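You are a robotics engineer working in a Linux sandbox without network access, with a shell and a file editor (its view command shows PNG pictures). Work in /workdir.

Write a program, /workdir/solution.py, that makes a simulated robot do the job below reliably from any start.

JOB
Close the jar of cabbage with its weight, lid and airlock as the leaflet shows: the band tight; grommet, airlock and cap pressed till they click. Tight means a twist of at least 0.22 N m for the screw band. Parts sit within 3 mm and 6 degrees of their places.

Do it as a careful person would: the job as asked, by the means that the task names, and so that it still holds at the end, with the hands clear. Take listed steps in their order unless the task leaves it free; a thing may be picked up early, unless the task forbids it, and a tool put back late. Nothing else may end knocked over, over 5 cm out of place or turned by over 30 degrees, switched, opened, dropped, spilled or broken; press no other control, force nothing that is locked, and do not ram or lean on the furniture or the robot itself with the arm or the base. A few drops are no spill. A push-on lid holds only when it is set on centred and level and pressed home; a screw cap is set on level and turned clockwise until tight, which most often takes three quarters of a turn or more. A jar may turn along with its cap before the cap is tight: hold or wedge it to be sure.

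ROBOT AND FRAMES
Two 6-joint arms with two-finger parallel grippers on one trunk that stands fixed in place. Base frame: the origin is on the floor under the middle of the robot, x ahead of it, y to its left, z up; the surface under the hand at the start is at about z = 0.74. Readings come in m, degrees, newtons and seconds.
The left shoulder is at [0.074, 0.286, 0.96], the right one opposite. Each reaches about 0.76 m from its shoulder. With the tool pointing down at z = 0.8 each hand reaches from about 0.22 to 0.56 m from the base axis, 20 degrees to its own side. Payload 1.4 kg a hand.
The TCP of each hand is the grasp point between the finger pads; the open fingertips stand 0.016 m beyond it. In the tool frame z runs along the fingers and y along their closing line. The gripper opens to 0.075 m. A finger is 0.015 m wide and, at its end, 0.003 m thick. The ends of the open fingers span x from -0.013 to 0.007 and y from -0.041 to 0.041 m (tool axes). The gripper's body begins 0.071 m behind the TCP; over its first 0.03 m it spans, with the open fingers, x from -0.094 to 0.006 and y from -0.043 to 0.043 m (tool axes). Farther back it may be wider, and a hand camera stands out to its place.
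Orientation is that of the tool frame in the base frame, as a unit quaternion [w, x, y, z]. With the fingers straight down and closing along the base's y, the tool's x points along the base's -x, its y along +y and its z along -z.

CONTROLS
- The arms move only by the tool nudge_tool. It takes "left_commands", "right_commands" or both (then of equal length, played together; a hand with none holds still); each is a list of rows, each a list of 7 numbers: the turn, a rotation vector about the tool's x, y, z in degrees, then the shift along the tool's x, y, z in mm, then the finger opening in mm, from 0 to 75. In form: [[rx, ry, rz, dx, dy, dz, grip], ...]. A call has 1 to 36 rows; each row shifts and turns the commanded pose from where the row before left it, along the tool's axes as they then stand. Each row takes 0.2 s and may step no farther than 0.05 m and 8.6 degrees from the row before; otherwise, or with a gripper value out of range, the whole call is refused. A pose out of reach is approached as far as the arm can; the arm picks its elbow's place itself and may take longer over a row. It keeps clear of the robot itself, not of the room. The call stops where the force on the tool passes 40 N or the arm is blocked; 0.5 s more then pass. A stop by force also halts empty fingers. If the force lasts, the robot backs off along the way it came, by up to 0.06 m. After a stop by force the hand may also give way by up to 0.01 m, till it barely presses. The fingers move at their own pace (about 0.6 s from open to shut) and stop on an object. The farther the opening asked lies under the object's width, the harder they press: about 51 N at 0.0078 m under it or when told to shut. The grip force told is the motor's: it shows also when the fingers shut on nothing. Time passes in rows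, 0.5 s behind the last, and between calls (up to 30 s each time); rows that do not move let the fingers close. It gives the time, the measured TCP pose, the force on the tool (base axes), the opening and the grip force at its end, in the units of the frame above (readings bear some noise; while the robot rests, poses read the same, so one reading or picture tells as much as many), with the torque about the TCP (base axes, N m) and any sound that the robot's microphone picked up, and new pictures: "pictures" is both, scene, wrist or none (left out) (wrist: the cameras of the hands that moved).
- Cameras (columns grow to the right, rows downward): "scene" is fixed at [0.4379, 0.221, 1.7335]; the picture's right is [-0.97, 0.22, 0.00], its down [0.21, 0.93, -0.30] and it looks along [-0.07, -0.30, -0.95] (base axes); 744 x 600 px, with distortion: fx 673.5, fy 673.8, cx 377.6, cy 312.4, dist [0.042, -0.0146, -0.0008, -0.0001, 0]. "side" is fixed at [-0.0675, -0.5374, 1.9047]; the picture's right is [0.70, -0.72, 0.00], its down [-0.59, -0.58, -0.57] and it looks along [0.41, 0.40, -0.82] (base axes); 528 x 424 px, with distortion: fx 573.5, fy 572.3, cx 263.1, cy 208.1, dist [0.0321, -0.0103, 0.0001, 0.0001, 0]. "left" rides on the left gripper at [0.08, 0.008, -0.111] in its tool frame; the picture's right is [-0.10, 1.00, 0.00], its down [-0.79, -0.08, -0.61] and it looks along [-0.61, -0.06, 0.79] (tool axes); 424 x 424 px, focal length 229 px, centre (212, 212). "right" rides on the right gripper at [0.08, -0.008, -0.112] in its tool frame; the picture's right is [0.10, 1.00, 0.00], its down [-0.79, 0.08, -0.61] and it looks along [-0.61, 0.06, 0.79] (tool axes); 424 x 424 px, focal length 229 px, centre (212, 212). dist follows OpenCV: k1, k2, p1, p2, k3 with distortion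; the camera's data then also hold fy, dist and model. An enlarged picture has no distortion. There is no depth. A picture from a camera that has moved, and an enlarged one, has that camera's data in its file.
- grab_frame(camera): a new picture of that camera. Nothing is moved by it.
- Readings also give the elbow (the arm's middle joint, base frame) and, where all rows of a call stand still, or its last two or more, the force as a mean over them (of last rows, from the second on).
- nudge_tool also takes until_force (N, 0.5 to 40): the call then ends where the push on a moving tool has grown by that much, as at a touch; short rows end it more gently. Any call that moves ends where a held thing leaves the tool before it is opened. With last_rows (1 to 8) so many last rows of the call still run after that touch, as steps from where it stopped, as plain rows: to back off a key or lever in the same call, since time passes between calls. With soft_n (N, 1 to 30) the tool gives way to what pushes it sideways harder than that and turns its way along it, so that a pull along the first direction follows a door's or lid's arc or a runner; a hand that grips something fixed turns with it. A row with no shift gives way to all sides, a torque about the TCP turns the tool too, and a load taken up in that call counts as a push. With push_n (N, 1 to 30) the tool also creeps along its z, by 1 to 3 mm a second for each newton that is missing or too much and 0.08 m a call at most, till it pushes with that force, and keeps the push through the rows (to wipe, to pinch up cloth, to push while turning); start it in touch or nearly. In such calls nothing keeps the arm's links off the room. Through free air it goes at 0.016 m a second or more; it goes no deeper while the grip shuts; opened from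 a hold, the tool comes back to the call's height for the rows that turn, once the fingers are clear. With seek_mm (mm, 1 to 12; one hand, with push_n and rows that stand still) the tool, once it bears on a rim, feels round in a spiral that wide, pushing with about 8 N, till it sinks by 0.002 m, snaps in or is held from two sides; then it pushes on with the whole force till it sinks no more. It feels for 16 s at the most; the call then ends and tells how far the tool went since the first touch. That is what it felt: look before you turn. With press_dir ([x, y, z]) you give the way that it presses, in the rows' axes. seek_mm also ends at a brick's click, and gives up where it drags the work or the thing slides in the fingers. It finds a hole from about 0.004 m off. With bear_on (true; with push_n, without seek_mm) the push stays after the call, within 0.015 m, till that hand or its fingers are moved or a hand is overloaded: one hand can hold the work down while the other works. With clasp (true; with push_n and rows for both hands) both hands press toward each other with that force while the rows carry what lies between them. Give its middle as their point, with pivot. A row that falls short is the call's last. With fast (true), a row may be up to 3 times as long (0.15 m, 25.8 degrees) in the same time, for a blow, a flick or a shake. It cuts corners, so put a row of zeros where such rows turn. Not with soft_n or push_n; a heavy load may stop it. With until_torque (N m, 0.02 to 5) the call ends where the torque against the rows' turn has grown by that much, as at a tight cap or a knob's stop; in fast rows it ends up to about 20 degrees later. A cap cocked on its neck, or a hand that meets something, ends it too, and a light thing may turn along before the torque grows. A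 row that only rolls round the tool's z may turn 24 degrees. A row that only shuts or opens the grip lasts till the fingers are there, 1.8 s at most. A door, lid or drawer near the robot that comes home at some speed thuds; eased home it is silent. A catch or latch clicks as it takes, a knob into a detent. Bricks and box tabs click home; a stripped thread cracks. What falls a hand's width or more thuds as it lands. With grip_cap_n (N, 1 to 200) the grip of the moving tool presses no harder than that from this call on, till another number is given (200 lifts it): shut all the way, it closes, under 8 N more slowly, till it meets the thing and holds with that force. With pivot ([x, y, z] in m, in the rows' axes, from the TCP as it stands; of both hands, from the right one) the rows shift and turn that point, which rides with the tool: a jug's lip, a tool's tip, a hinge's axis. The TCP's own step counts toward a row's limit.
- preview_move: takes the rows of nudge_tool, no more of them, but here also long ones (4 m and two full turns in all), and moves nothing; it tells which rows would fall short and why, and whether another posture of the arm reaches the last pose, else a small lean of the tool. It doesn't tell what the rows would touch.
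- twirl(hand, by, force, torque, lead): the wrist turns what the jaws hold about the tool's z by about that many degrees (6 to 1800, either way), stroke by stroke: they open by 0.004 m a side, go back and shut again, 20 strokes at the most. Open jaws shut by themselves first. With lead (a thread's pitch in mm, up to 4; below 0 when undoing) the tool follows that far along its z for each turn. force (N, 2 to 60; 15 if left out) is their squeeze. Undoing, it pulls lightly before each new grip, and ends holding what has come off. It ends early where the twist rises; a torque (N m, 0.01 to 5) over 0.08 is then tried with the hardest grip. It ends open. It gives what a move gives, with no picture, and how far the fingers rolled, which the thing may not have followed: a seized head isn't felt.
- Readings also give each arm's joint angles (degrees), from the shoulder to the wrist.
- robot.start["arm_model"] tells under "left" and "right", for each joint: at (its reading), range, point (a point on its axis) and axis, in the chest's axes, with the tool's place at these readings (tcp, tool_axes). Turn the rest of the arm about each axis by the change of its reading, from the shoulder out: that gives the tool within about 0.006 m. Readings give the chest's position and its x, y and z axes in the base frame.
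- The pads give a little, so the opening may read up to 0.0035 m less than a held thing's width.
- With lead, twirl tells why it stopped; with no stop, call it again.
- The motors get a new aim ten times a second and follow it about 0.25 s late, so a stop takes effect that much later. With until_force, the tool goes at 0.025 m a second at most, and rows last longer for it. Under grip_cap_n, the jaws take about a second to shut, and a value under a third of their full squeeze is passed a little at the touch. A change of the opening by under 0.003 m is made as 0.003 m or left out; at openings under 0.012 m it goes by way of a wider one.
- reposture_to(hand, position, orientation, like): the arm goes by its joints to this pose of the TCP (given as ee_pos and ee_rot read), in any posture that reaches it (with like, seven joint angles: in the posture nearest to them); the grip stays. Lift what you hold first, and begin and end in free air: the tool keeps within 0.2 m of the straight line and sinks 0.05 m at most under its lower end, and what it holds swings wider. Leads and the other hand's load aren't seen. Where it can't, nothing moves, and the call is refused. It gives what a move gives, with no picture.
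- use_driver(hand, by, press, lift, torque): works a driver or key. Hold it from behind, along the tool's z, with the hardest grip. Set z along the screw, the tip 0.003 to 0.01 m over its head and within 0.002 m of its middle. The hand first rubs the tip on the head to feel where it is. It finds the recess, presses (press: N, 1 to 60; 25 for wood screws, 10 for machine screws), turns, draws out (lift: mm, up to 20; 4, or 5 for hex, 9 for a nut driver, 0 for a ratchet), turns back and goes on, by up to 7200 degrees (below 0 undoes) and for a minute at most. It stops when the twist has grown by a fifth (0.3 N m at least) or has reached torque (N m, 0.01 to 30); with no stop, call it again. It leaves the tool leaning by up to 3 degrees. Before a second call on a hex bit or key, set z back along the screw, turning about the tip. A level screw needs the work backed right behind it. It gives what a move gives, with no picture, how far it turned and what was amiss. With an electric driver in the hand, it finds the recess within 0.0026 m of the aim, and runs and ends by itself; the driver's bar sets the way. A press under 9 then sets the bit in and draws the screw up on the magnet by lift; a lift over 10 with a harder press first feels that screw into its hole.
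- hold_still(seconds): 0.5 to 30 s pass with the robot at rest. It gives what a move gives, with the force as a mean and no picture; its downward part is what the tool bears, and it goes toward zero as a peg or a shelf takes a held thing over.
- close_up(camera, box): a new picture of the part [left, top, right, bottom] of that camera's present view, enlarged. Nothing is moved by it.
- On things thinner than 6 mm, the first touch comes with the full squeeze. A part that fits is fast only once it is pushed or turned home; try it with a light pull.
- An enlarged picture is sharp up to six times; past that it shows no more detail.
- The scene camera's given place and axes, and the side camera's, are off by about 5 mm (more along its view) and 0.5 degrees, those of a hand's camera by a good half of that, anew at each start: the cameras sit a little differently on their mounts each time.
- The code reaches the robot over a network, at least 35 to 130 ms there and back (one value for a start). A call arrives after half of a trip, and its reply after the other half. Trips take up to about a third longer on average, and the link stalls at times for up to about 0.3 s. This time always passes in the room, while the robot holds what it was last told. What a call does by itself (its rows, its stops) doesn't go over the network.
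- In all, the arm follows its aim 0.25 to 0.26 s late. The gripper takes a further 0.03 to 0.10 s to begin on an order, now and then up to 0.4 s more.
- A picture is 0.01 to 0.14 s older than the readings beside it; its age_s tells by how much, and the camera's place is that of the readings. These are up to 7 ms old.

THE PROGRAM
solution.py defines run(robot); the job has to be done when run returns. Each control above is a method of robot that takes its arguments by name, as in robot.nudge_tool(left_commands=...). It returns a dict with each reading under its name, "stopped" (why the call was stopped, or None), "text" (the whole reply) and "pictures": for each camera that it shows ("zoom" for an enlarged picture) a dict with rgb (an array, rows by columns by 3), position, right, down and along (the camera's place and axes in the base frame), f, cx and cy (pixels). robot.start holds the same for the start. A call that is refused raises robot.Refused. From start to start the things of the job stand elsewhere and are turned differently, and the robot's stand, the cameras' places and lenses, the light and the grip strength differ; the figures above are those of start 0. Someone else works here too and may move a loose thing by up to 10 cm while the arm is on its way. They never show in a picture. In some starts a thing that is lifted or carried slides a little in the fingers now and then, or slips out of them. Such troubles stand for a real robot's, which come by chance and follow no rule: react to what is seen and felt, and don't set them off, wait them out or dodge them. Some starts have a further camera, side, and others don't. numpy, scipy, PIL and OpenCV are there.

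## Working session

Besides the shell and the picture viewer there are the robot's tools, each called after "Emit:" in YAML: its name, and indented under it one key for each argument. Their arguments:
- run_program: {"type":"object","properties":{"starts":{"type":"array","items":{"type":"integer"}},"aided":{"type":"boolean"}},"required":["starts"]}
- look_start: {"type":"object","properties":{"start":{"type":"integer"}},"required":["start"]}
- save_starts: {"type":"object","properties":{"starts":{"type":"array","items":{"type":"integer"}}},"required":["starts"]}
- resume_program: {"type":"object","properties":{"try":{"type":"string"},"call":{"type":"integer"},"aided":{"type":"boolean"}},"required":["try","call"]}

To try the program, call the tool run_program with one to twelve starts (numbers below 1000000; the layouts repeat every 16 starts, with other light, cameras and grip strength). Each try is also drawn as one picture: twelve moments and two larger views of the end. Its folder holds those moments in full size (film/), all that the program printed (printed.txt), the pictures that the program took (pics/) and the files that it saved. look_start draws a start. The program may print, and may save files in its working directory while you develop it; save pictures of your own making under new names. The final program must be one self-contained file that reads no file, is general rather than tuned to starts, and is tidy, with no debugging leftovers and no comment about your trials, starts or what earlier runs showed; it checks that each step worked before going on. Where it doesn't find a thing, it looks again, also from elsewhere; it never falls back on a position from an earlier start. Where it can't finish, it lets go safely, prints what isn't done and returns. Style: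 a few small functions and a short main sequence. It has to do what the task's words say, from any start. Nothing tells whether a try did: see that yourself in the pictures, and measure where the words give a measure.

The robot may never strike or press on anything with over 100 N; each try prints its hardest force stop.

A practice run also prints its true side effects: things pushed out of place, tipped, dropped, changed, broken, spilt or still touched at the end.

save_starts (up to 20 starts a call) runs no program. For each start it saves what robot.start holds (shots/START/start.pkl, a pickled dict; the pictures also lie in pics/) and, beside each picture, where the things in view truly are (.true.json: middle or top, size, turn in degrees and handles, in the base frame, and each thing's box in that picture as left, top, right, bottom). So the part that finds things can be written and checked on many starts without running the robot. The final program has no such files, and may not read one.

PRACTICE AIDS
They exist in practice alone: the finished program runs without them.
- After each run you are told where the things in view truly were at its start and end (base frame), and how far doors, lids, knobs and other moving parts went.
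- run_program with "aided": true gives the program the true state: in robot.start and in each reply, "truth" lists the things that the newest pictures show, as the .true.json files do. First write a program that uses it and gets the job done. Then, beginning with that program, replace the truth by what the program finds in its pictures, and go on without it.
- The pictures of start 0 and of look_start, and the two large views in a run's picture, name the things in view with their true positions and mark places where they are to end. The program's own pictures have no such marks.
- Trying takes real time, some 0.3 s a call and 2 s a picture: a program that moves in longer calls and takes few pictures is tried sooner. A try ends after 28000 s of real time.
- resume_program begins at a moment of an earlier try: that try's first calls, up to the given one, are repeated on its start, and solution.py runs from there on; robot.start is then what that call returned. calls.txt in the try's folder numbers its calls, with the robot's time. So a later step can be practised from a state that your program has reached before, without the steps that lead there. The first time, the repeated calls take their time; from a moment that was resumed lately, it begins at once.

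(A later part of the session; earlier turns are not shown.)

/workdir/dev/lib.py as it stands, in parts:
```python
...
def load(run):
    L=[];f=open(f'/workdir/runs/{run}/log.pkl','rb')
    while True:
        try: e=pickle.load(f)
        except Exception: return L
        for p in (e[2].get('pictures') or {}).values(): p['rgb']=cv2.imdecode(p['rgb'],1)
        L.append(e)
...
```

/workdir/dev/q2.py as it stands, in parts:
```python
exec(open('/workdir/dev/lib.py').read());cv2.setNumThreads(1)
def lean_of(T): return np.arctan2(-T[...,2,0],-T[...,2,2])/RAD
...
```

```bash
cd /workdir; cat /tmp/o1 | tail -2; for f in dev/p7.py dev/p8.py dev/p9.py dev/p10.py dev/p11.py; do echo "### $f"; cat $f; done; tail -40 runs/020_start10/out.txt | cut -c1-220; python3 - <<'EOF'
exec(open('/workdir/dev/lib.py').read())
for run in('028_start10','026_start10'):
  for nm,kw,r in load(run):
    if r.get('heard'): print(run,nm,repr(r['heard']),[l for l in r['text'].split('\n') if 'heard' in l]); 
print(r.keys())
EOF
```

```text
6 jar [ 0.47 -0.06] weight(0) l30w14:2.3 | ring(0) l30w7:1.6 | lid(23) l48w25:2.5 | band(28) r18w60:2.3 | grommet(63) r84w21:2.0 | body(90) r-42w34:1.4 | bell(89) r-84w22:0.7->t90 l90w22:1.5 | cap(43) r42w41:2.1 21s
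7 jar [0.4  0.03] weight(0) l18w14:2.3 | ring(0) l12w7:1.7 | lid(24) l42w25:2.6 | band(21) l18w60:2.3 | grommet(180) r144w14:-0.3->t90 l78w21:1.7 | body(90) r-42w34:1.4 | bell(89) r132w22:0.5->t90 r84w22:1.5 | cap(0) l30w41:2.2 35s
### dev/p7.py
def ft(arm): return np.r_[arm.reply[arm.side+'_force'],arm.reply[arm.side+'_ft_torque']]
def run(robot):
    arms,room=restore(robot,'/workdir/runs/015_start10/state_turned.pkl');arm=arms[1];name='band'
    arm.other.park(with_load(room,arm))
    c=seat_pose(room,name,150)[:3,3];T0=arm.pose();T0[:2,3]+=(c-(T0@arm.load[1])[:3,3])[:2]
    A=np.arange(-150,151,5);q=arm.solve(np.array([turned(T0,UP*a*RAD,c) for a in A]));ok=(leeway(q)>6*RAD)&(arm.clearance(room,q,.075)>0);print(A[ok])
    lo,hi=A[ok].min()+10,A[ok].max()-10;now=0
    for stroke in range(5):
        z=arm.pose()[2,3];T0[2,3]=z
        arm.move([arm.joints]);arm.set_grip(.075)
        arm.move([arm.solve(turned(T0,UP*a*RAD,c)) for a in np.linspace(now,hi,20)]);arm.settle(turned(T0,UP*hi*RAD,c));arm.set_grip(0,25);tell(name)
        for a in np.arange(hi-30,lo-1,-30):
            Q=[]
            for b in np.linspace(a+25,a,6):
                S=turned(T0,UP*b*RAD,c);S[2,3]=arm.pose()[2,3];q=arm.solve(S);Q.append(q+jacobian(arm.side,q)[:3].T@(-4*UP)/STIFFNESS)
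            y=SPY.truth['jar']['yaw']
            arm.move(Q);now=a;print(a,difference(arm.pose(),S)/np.repeat([MM,RAD],3),ft(arm),arm.width,arm.reply['text'].count('\n'));tell(name)
            if abs(SPY.truth['jar']['yaw']-24)>10 or abs(difference(arm.pose(),S)[5])>6*RAD: save(arms,room,'tight');print(arm.reply['text']);return
        save(arms,room,f's{stroke}')
### dev/p8.py
def ft(arm): return np.r_[arm.reply[arm.side+'_force'],arm.reply[arm.side+'_ft_torque']]
def run(robot):
    arms,room=restore(robot,'/workdir/runs/016_start10/state_s4.pkl');arm=arms[1];name='band'
    c=seat_pose(room,name,150)[:3,3];T0=arm.pose()
    A=np.arange(-150,151,5);q=arm.solve(np.array([turned(T0,UP*a*RAD,c) for a in A]));ok=(leeway(q)>6*RAD)&(arm.clearance(room,q,.075)>0);print(A[ok])
    lo,hi=A[ok].min()+5,A[ok].max()-10;now=0;y0=24
    for stroke in range(3):
        z=arm.pose()[2,3];T0[2,3]=z
        arm.move([arm.joints]);arm.set_grip(.075)
        arm.move([arm.solve(turned(T0,UP*a*RAD,c)) for a in np.linspace(now,hi,20)]);arm.settle(turned(T0,UP*hi*RAD,c));arm.set_grip(0,40);tell(name)
        save(arms,room,f's{stroke}')
        for a in np.arange(hi-5,lo-1,-5):
            S=turned(T0,UP*a*RAD,c);S[2,3]=arm.pose()[2,3];q=arm.solve(S)
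            ok=arm.play([q+jacobian(arm.side,q)[:3].T@(-4*UP)/STIFFNESS],pictures='none');now=a;print(a,ok,difference(arm.pose(),S)/np.repeat([MM,RAD],3),ft(arm),arm.width,[l for l in arm.reply['text'].split('\n') if not l.startswith(('left','right','chest','clock'))]);tell(name)
            if abs(SPY.truth['jar']['yaw']-y0)>6 or abs(difference(arm.pose(),S)[5])>12*RAD: save(arms,room,'tight');return
### dev/p9.py
def ft(arm): return np.r_[arm.reply[arm.side+'_force'],arm.reply[arm.side+'_ft_torque']]
def extra(arm): return [l for l in arm.reply['text'].split('\n') if not l.startswith(('left','right','chest','clock'))]
def run(robot):
    arms,room=restore(robot,'/workdir/runs/017_start10/state_tight.pkl');arm=arms[1];h=arms[0];name='band'
    room[name]=seat_pose(room,name,150)
    c=room[name][:3,3];T0=arm.pose();q0=arm.joints
    arm.move([arm.joints]);arm.set_grip(.075);T0=turned(T0,UP*60*RAD,c);arm.glide(T0);arm.settle(T0);arm.set_grip(0,200);a=0;print(arm.reply['left_grip_force'],arm.width)
    for F in (0,8,16,20):
        for k in range(8):
            a-=1.5 if k<6 else 3
            S=turned(T0,UP*a*RAD,c);S[2,3]=arm.pose()[2,3];q=arm.solve(S);q=q+jacobian(arm.side,q)[:3].T@(-F*UP)/STIFFNESS
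            ok=arm.play([q,q,q],10*MM);tau=np.linalg.solve(jacobian(arm.side,arm.joints).T,STIFFNESS*(arm.joints-q))
            print('FF',F,a,ok,difference(arm.pose(),turned(T0,UP*a*RAD,c))/np.repeat([MM,RAD],3),ft(arm),tau,extra(arm));tell(name)
            if not ok: return
### dev/p10.py
def run(robot):
    arms,room=restore(robot,'/workdir/runs/027_start10/state_pressed.pkl');room['body']=seat_pose(room,'body',3)
    name='bell';s=SEATS[name];m=bring(arms,room,name);arm=m.arm;save(arms,room,'over');lower(arm,room,s.touch+3,s.release);tell(name)
    ramp(arm,name,[1,2]);sight(arm,room,.005);save(arms,room,'low');let_go(arm,room,m.opening);tell(name);print(extra(arm));room[name]=seat_pose(room,name,s.home);save(arms,room,'free')
    room[name]=measure([register(a,room,.005,1.01) for a in arms],room,name,.008).pose
    name='cap';s=SEATS[name];m=bring(arms,room,name);arm=m.arm;save(arms,room,'over2');lower(arm,room,s.touch+3,s.release);tell(name)
    ramp(arm,name,[2,3,4,5]);sight(arm,room,.005);save(arms,room,'low2');let_go(arm,room,m.opening);tell(name);save(arms,room,'free2')
    room[name]=measure([register(a,room,.005,1.01) for a in arms],room,name,.004).pose
    tip_press(arms,room,name,.02);save(arms,room,'pressed')
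    for a in arms: a.park(room)
    tell(name);tell('bell')
### dev/p11.py
def run(robot):
    arms=[Arm(robot,s) for s in('right','left')];arms[0].other,arms[1].other=arms[1],arms[0]
    for a,lean in zip(arms,(38,38)):
        sg=SIDES[a.side];a.grip=0
        T=frame(leaning(20*sg*RAD,lean*RAD),[0.55,0.46*sg,0.95]);a.move([ik(a.side,T)])
        T=shifted(T,[0,0,-0.17]);a.move([ik(a.side,T)])
        for i in range(22):
            T=shifted(T,[0,0,-0.004]);a.move([ik(a.side,T)])
            if (a.pose()-T)[2,3]>0.011: break
        q0=a.joints;J=jacobian(a.side,q0);dq=J[:3].T@(-UP)/STIFFNESS;print(a.side,q0/RAD,dq/RAD)
        def rep(tag): print(tag,a.reply['clock'],(a.joints-q0)/RAD,(a.pose()-fk(a.side,q0))[:3,3]/MM,ft(a),a.reply.get(a.side+'_mean force'),a.reply['stopped'])
        d=unit(J[:3]@dq);print('dir',d)
        F0=.16/dq[3];a.move([q0+dq*F0]*3,10*MM);rep(f'FF {F0}')
        if a.side=='left':
          for F in (18,22,26,30):
            a.note(robot.nudge_tool(**{a.side+'_commands':[[0]*7]*18},push_n=F*-d[2],press_dir=(d@a.pose()[:3,:3]).tolist()));rep(f'FF+push {F}')
            if a.reply['stopped']: break
        else:
          for F in (20,24,28):
            t=a.reply['clock'];ok=a.play([q0+dq*F,q0+dq*F0],50*MM);rep(f'pulse {F} {a.reply["clock"]-t}')
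            if not ok: break
  TRUTH[414] band [  0.   0. 160.] tilt 0 yaw 48.0 [0.89, 0.911] jar [0.489, 0.033, 0.821] -5.0 0
FF 8 -24.0 True [-1.53  1.55 -0.84  0.29 -0.13  2.29] [-1.7   0.8   7.   -0.21 -0.16  0.22] [-9.96  5.42  4.82 -1.31 -2.53  0.13] []
  TRUTH[416] band [  0.   0. 160.] tilt 0 yaw 47.0 [0.89, 0.911] jar [0.489, 0.033, 0.821] -6.0 0
FF 8 -27.0 True [-1.18  1.18 -0.92  0.27  0.05  2.45] [-1.8  -0.6   8.    0.01 -0.13  0.23] [-1.02 -0.86  8.18  0.2  -0.14  0.48] []
  TRUTH[418] band [  0.   0. 160.] tilt 0 yaw 44.0 [0.89, 0.911] jar [0.49, 0.033, 0.821] -8.0 0
FF 8 -30.0 True [-0.45  1.74 -0.89  0.26 -0.01  2.38] [-0.2  -0.6   7.6  -0.04 -0.13  0.3 ] [-1.49 -0.14  7.9   0.04 -0.3   0.42] []
  TRUTH[420] band [  0.   0. 160.] tilt 0 yaw 41.0 [0.89, 0.911] jar [0.49, 0.034, 0.821] -11.0 0
FF 16 -31.5 True [-1.01  1.61 -2.39  0.32  0.07  3.06] [ 0.5  -0.6  16.1   0.07 -0.04  0.39] [-3.55  0.7  14.81 -0.23 -0.85  0.5 ] []
  TRUTH[422] band [  0.   0. 160.] tilt 0 yaw 40.0 [0.89, 0.911] jar [0.49, 0.034, 0.821] -12.0 0
FF 16 -33.0 True [-0.69  2.09 -2.48  0.33  0.03  3.25] [ 0.8  -1.2  16.2   0.16 -0.02  0.4 ] [-1.42 -0.66 16.06  0.13 -0.25  0.59] []
  TRUTH[424] band [  0.   0. 160.] tilt 0 yaw 39.0 [0.89, 0.911] jar [0.49, 0.034, 0.821] -13.0 0
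FF 16 -34.5 True [-0.7   2.58 -2.77  0.31 -0.02  2.97] [ 0.   -1.   17.1   0.14 -0.05  0.41] [-6.78  3.29 13.98 -0.83 -1.7   0.38] []
  TRUTH[426] band [  0.   0. 160.] tilt 0 yaw 37.0 [0.89, 0.911] jar [0.49, 0.034, 0.821] -14.0 0
FF 16 -36.0 True [-0.79  2.47 -2.86  0.28 -0.18  3.14] [-0.5   1.   16.3  -0.07 -0.19  0.39] [-11.84   6.41  12.22  -1.61  -3.03   0.31] []
  TRUTH[428] band [  0.   0. 160.] tilt 0 yaw 36.0 [0.89, 0.911] jar [0.49, 0.034, 0.821] -16.0 0
FF 16 -37.5 True [-1.17  2.15 -2.74  0.23 -0.09  3.21] [-2.5   0.3  15.8   0.09 -0.07  0.44] [-11.31   5.89  12.54  -1.5   -2.86   0.37] []
  TRUTH[430] band [  0.   0. 160.] tilt 0 yaw 35.0 [0.89, 0.911] jar [0.491, 0.034, 0.821] -17.0 0
FF 16 -39.0 True [-0.78  2.55 -2.74  0.33  0.16  2.67] [-1.7  -0.2  16.2   0.08 -0.14  0.41] [-2.64  0.71 15.57 -0.18 -0.6   0.43] []
  TRUTH[432] band [  1.   0. 160.] tilt 0 yaw 33.0 [0.89, 0.911] jar [0.49, 0.035, 0.821] -19.0 0
FF 16 -42.0 True [-0.86  2.23 -2.61  0.17 -0.14  3.  ] [ 1.4  -1.   16.7   0.14  0.05  0.39] [-13.79   7.64  11.55  -1.96  -3.53   0.33] []
  TRUTH[434] band [  0.   0. 160.] tilt 0 yaw 30.0 [0.89, 0.911] jar [0.491, 0.035, 0.821] -21.0 0
FF 16 -45.0 True [-0.72  2.31 -2.8   0.33  0.03  2.98] [-2.1   0.5  16.2   0.05 -0.16  0.36] [-7.34  3.39 13.79 -0.89 -1.84  0.45] []
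  TRUTH[436] band [  0.   0. 160.] tilt 0 yaw 27.0 [0.89, 0.911] jar [0.491, 0.035, 0.821] -24.0 0
FF 20 -46.5 True [-1.48  2.49 -3.8   0.41  0.2   3.74] [-0.1  -0.4  20.8  -0.02 -0.09  0.47] [-8.67  3.74 17.27 -1.03 -2.17  0.58] []
  TRUTH[438] band [  0.   0. 160.] tilt 0 yaw 26.0 [0.89, 0.911] jar [0.491, 0.035, 0.821] -24.0 0
FF 20 -48.0 True [-1.19  3.2  -3.7   0.49  0.31  3.18] [-1.7   0.7  19.9   0.12 -0.13  0.43] [-3.19  0.83 19.54 -0.23 -0.72  0.53] []
  TRUTH[440] band [  0.   0. 160.] tilt 0 yaw 25.0 [0.89, 0.911] jar [0.491, 0.035, 0.821] -26.0 0
FF 20 -49.5 True [-1.16  2.79 -3.7   0.56  0.22  3.59] [-1.9   0.8  19.7   0.01 -0.07  0.49] [-3.45  0.48 19.44 -0.17 -0.79  0.62] []
  TRUTH[442] band [  0.   0. 160.] tilt 0 yaw 23.0 [0.89, 0.911] jar [0.491, 0.035, 0.821] -27.0 0
FF 20 -51.0 True [-1.25  2.59 -3.9   0.55  0.14  3.73] [-1.2   0.9  19.1  -0.14 -0.08  0.5 ] [-6.75  2.34 18.22 -0.66 -1.65  0.63] []
  TRUTH[444] band [  0.   0. 160.] tilt 0 yaw 22.0 [0.89, 0.911] jar [0.491, 0.035, 0.821] -28.0 0
FF 20 -52.5 True [-1.23  2.89 -4.28  0.48  0.2   3.84] [ 0.8  -0.8  20.9  -0.03 -0.02  0.49] [-8.38  3.51 17.57 -0.97 -2.09  0.64] []
  TRUTH[446] band [  0.   0. 160.] tilt 0 yaw 21.0 [0.89, 0.911] jar [0.492, 0.035, 0.821] -29.0 0
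FF 20 -54.0 True [-0.73  3.02 -3.86  0.34  0.14  3.44] [-1.4  -0.6  20.2  -0.11 -0.07  0.44] [-8.88  4.28 17.52 -1.15 -2.21  0.57] []
  TRUTH[448] band [  0.   0. 160.] tilt 0 yaw 19.0 [0.89, 0.911] jar [0.492, 0.035, 0.821] -31.0 0
FF 20 -57.0 True [-0.52  2.84 -3.84  0.31  0.06  3.3 ] [-0.3   0.6  20.4  -0.04 -0.24  0.49] [-11.37   5.79  16.43  -1.56  -2.88   0.57] []
  TRUTH[450] band [  0.   0. 160.] tilt 0 yaw 16.0 [0.89, 0.911] jar [0.492, 0.036, 0.821] -34.0 0
FF 20 -60.0 True [ 0.01  2.87 -4.02  0.16 -0.08  3.48] [-1.2   1.2  20.2  -0.13 -0.08  0.46] [-16.71   9.02  14.39  -2.44  -4.29   0.64] []
  TRUTH[452] band [  0.   0. 160.] tilt 0 yaw 13.0 [0.89, 0.911] jar [0.493, 0.036, 0.821] -36.0 0
calls 452 cpu 1
028_start10 nudge_tool 'snap' ['heard: snap']
026_start10 nudge_tool 'thud' ['heard: thud']
dict_keys(['stopped', 'text', 'taken', 'truth', 'pictures'])
```

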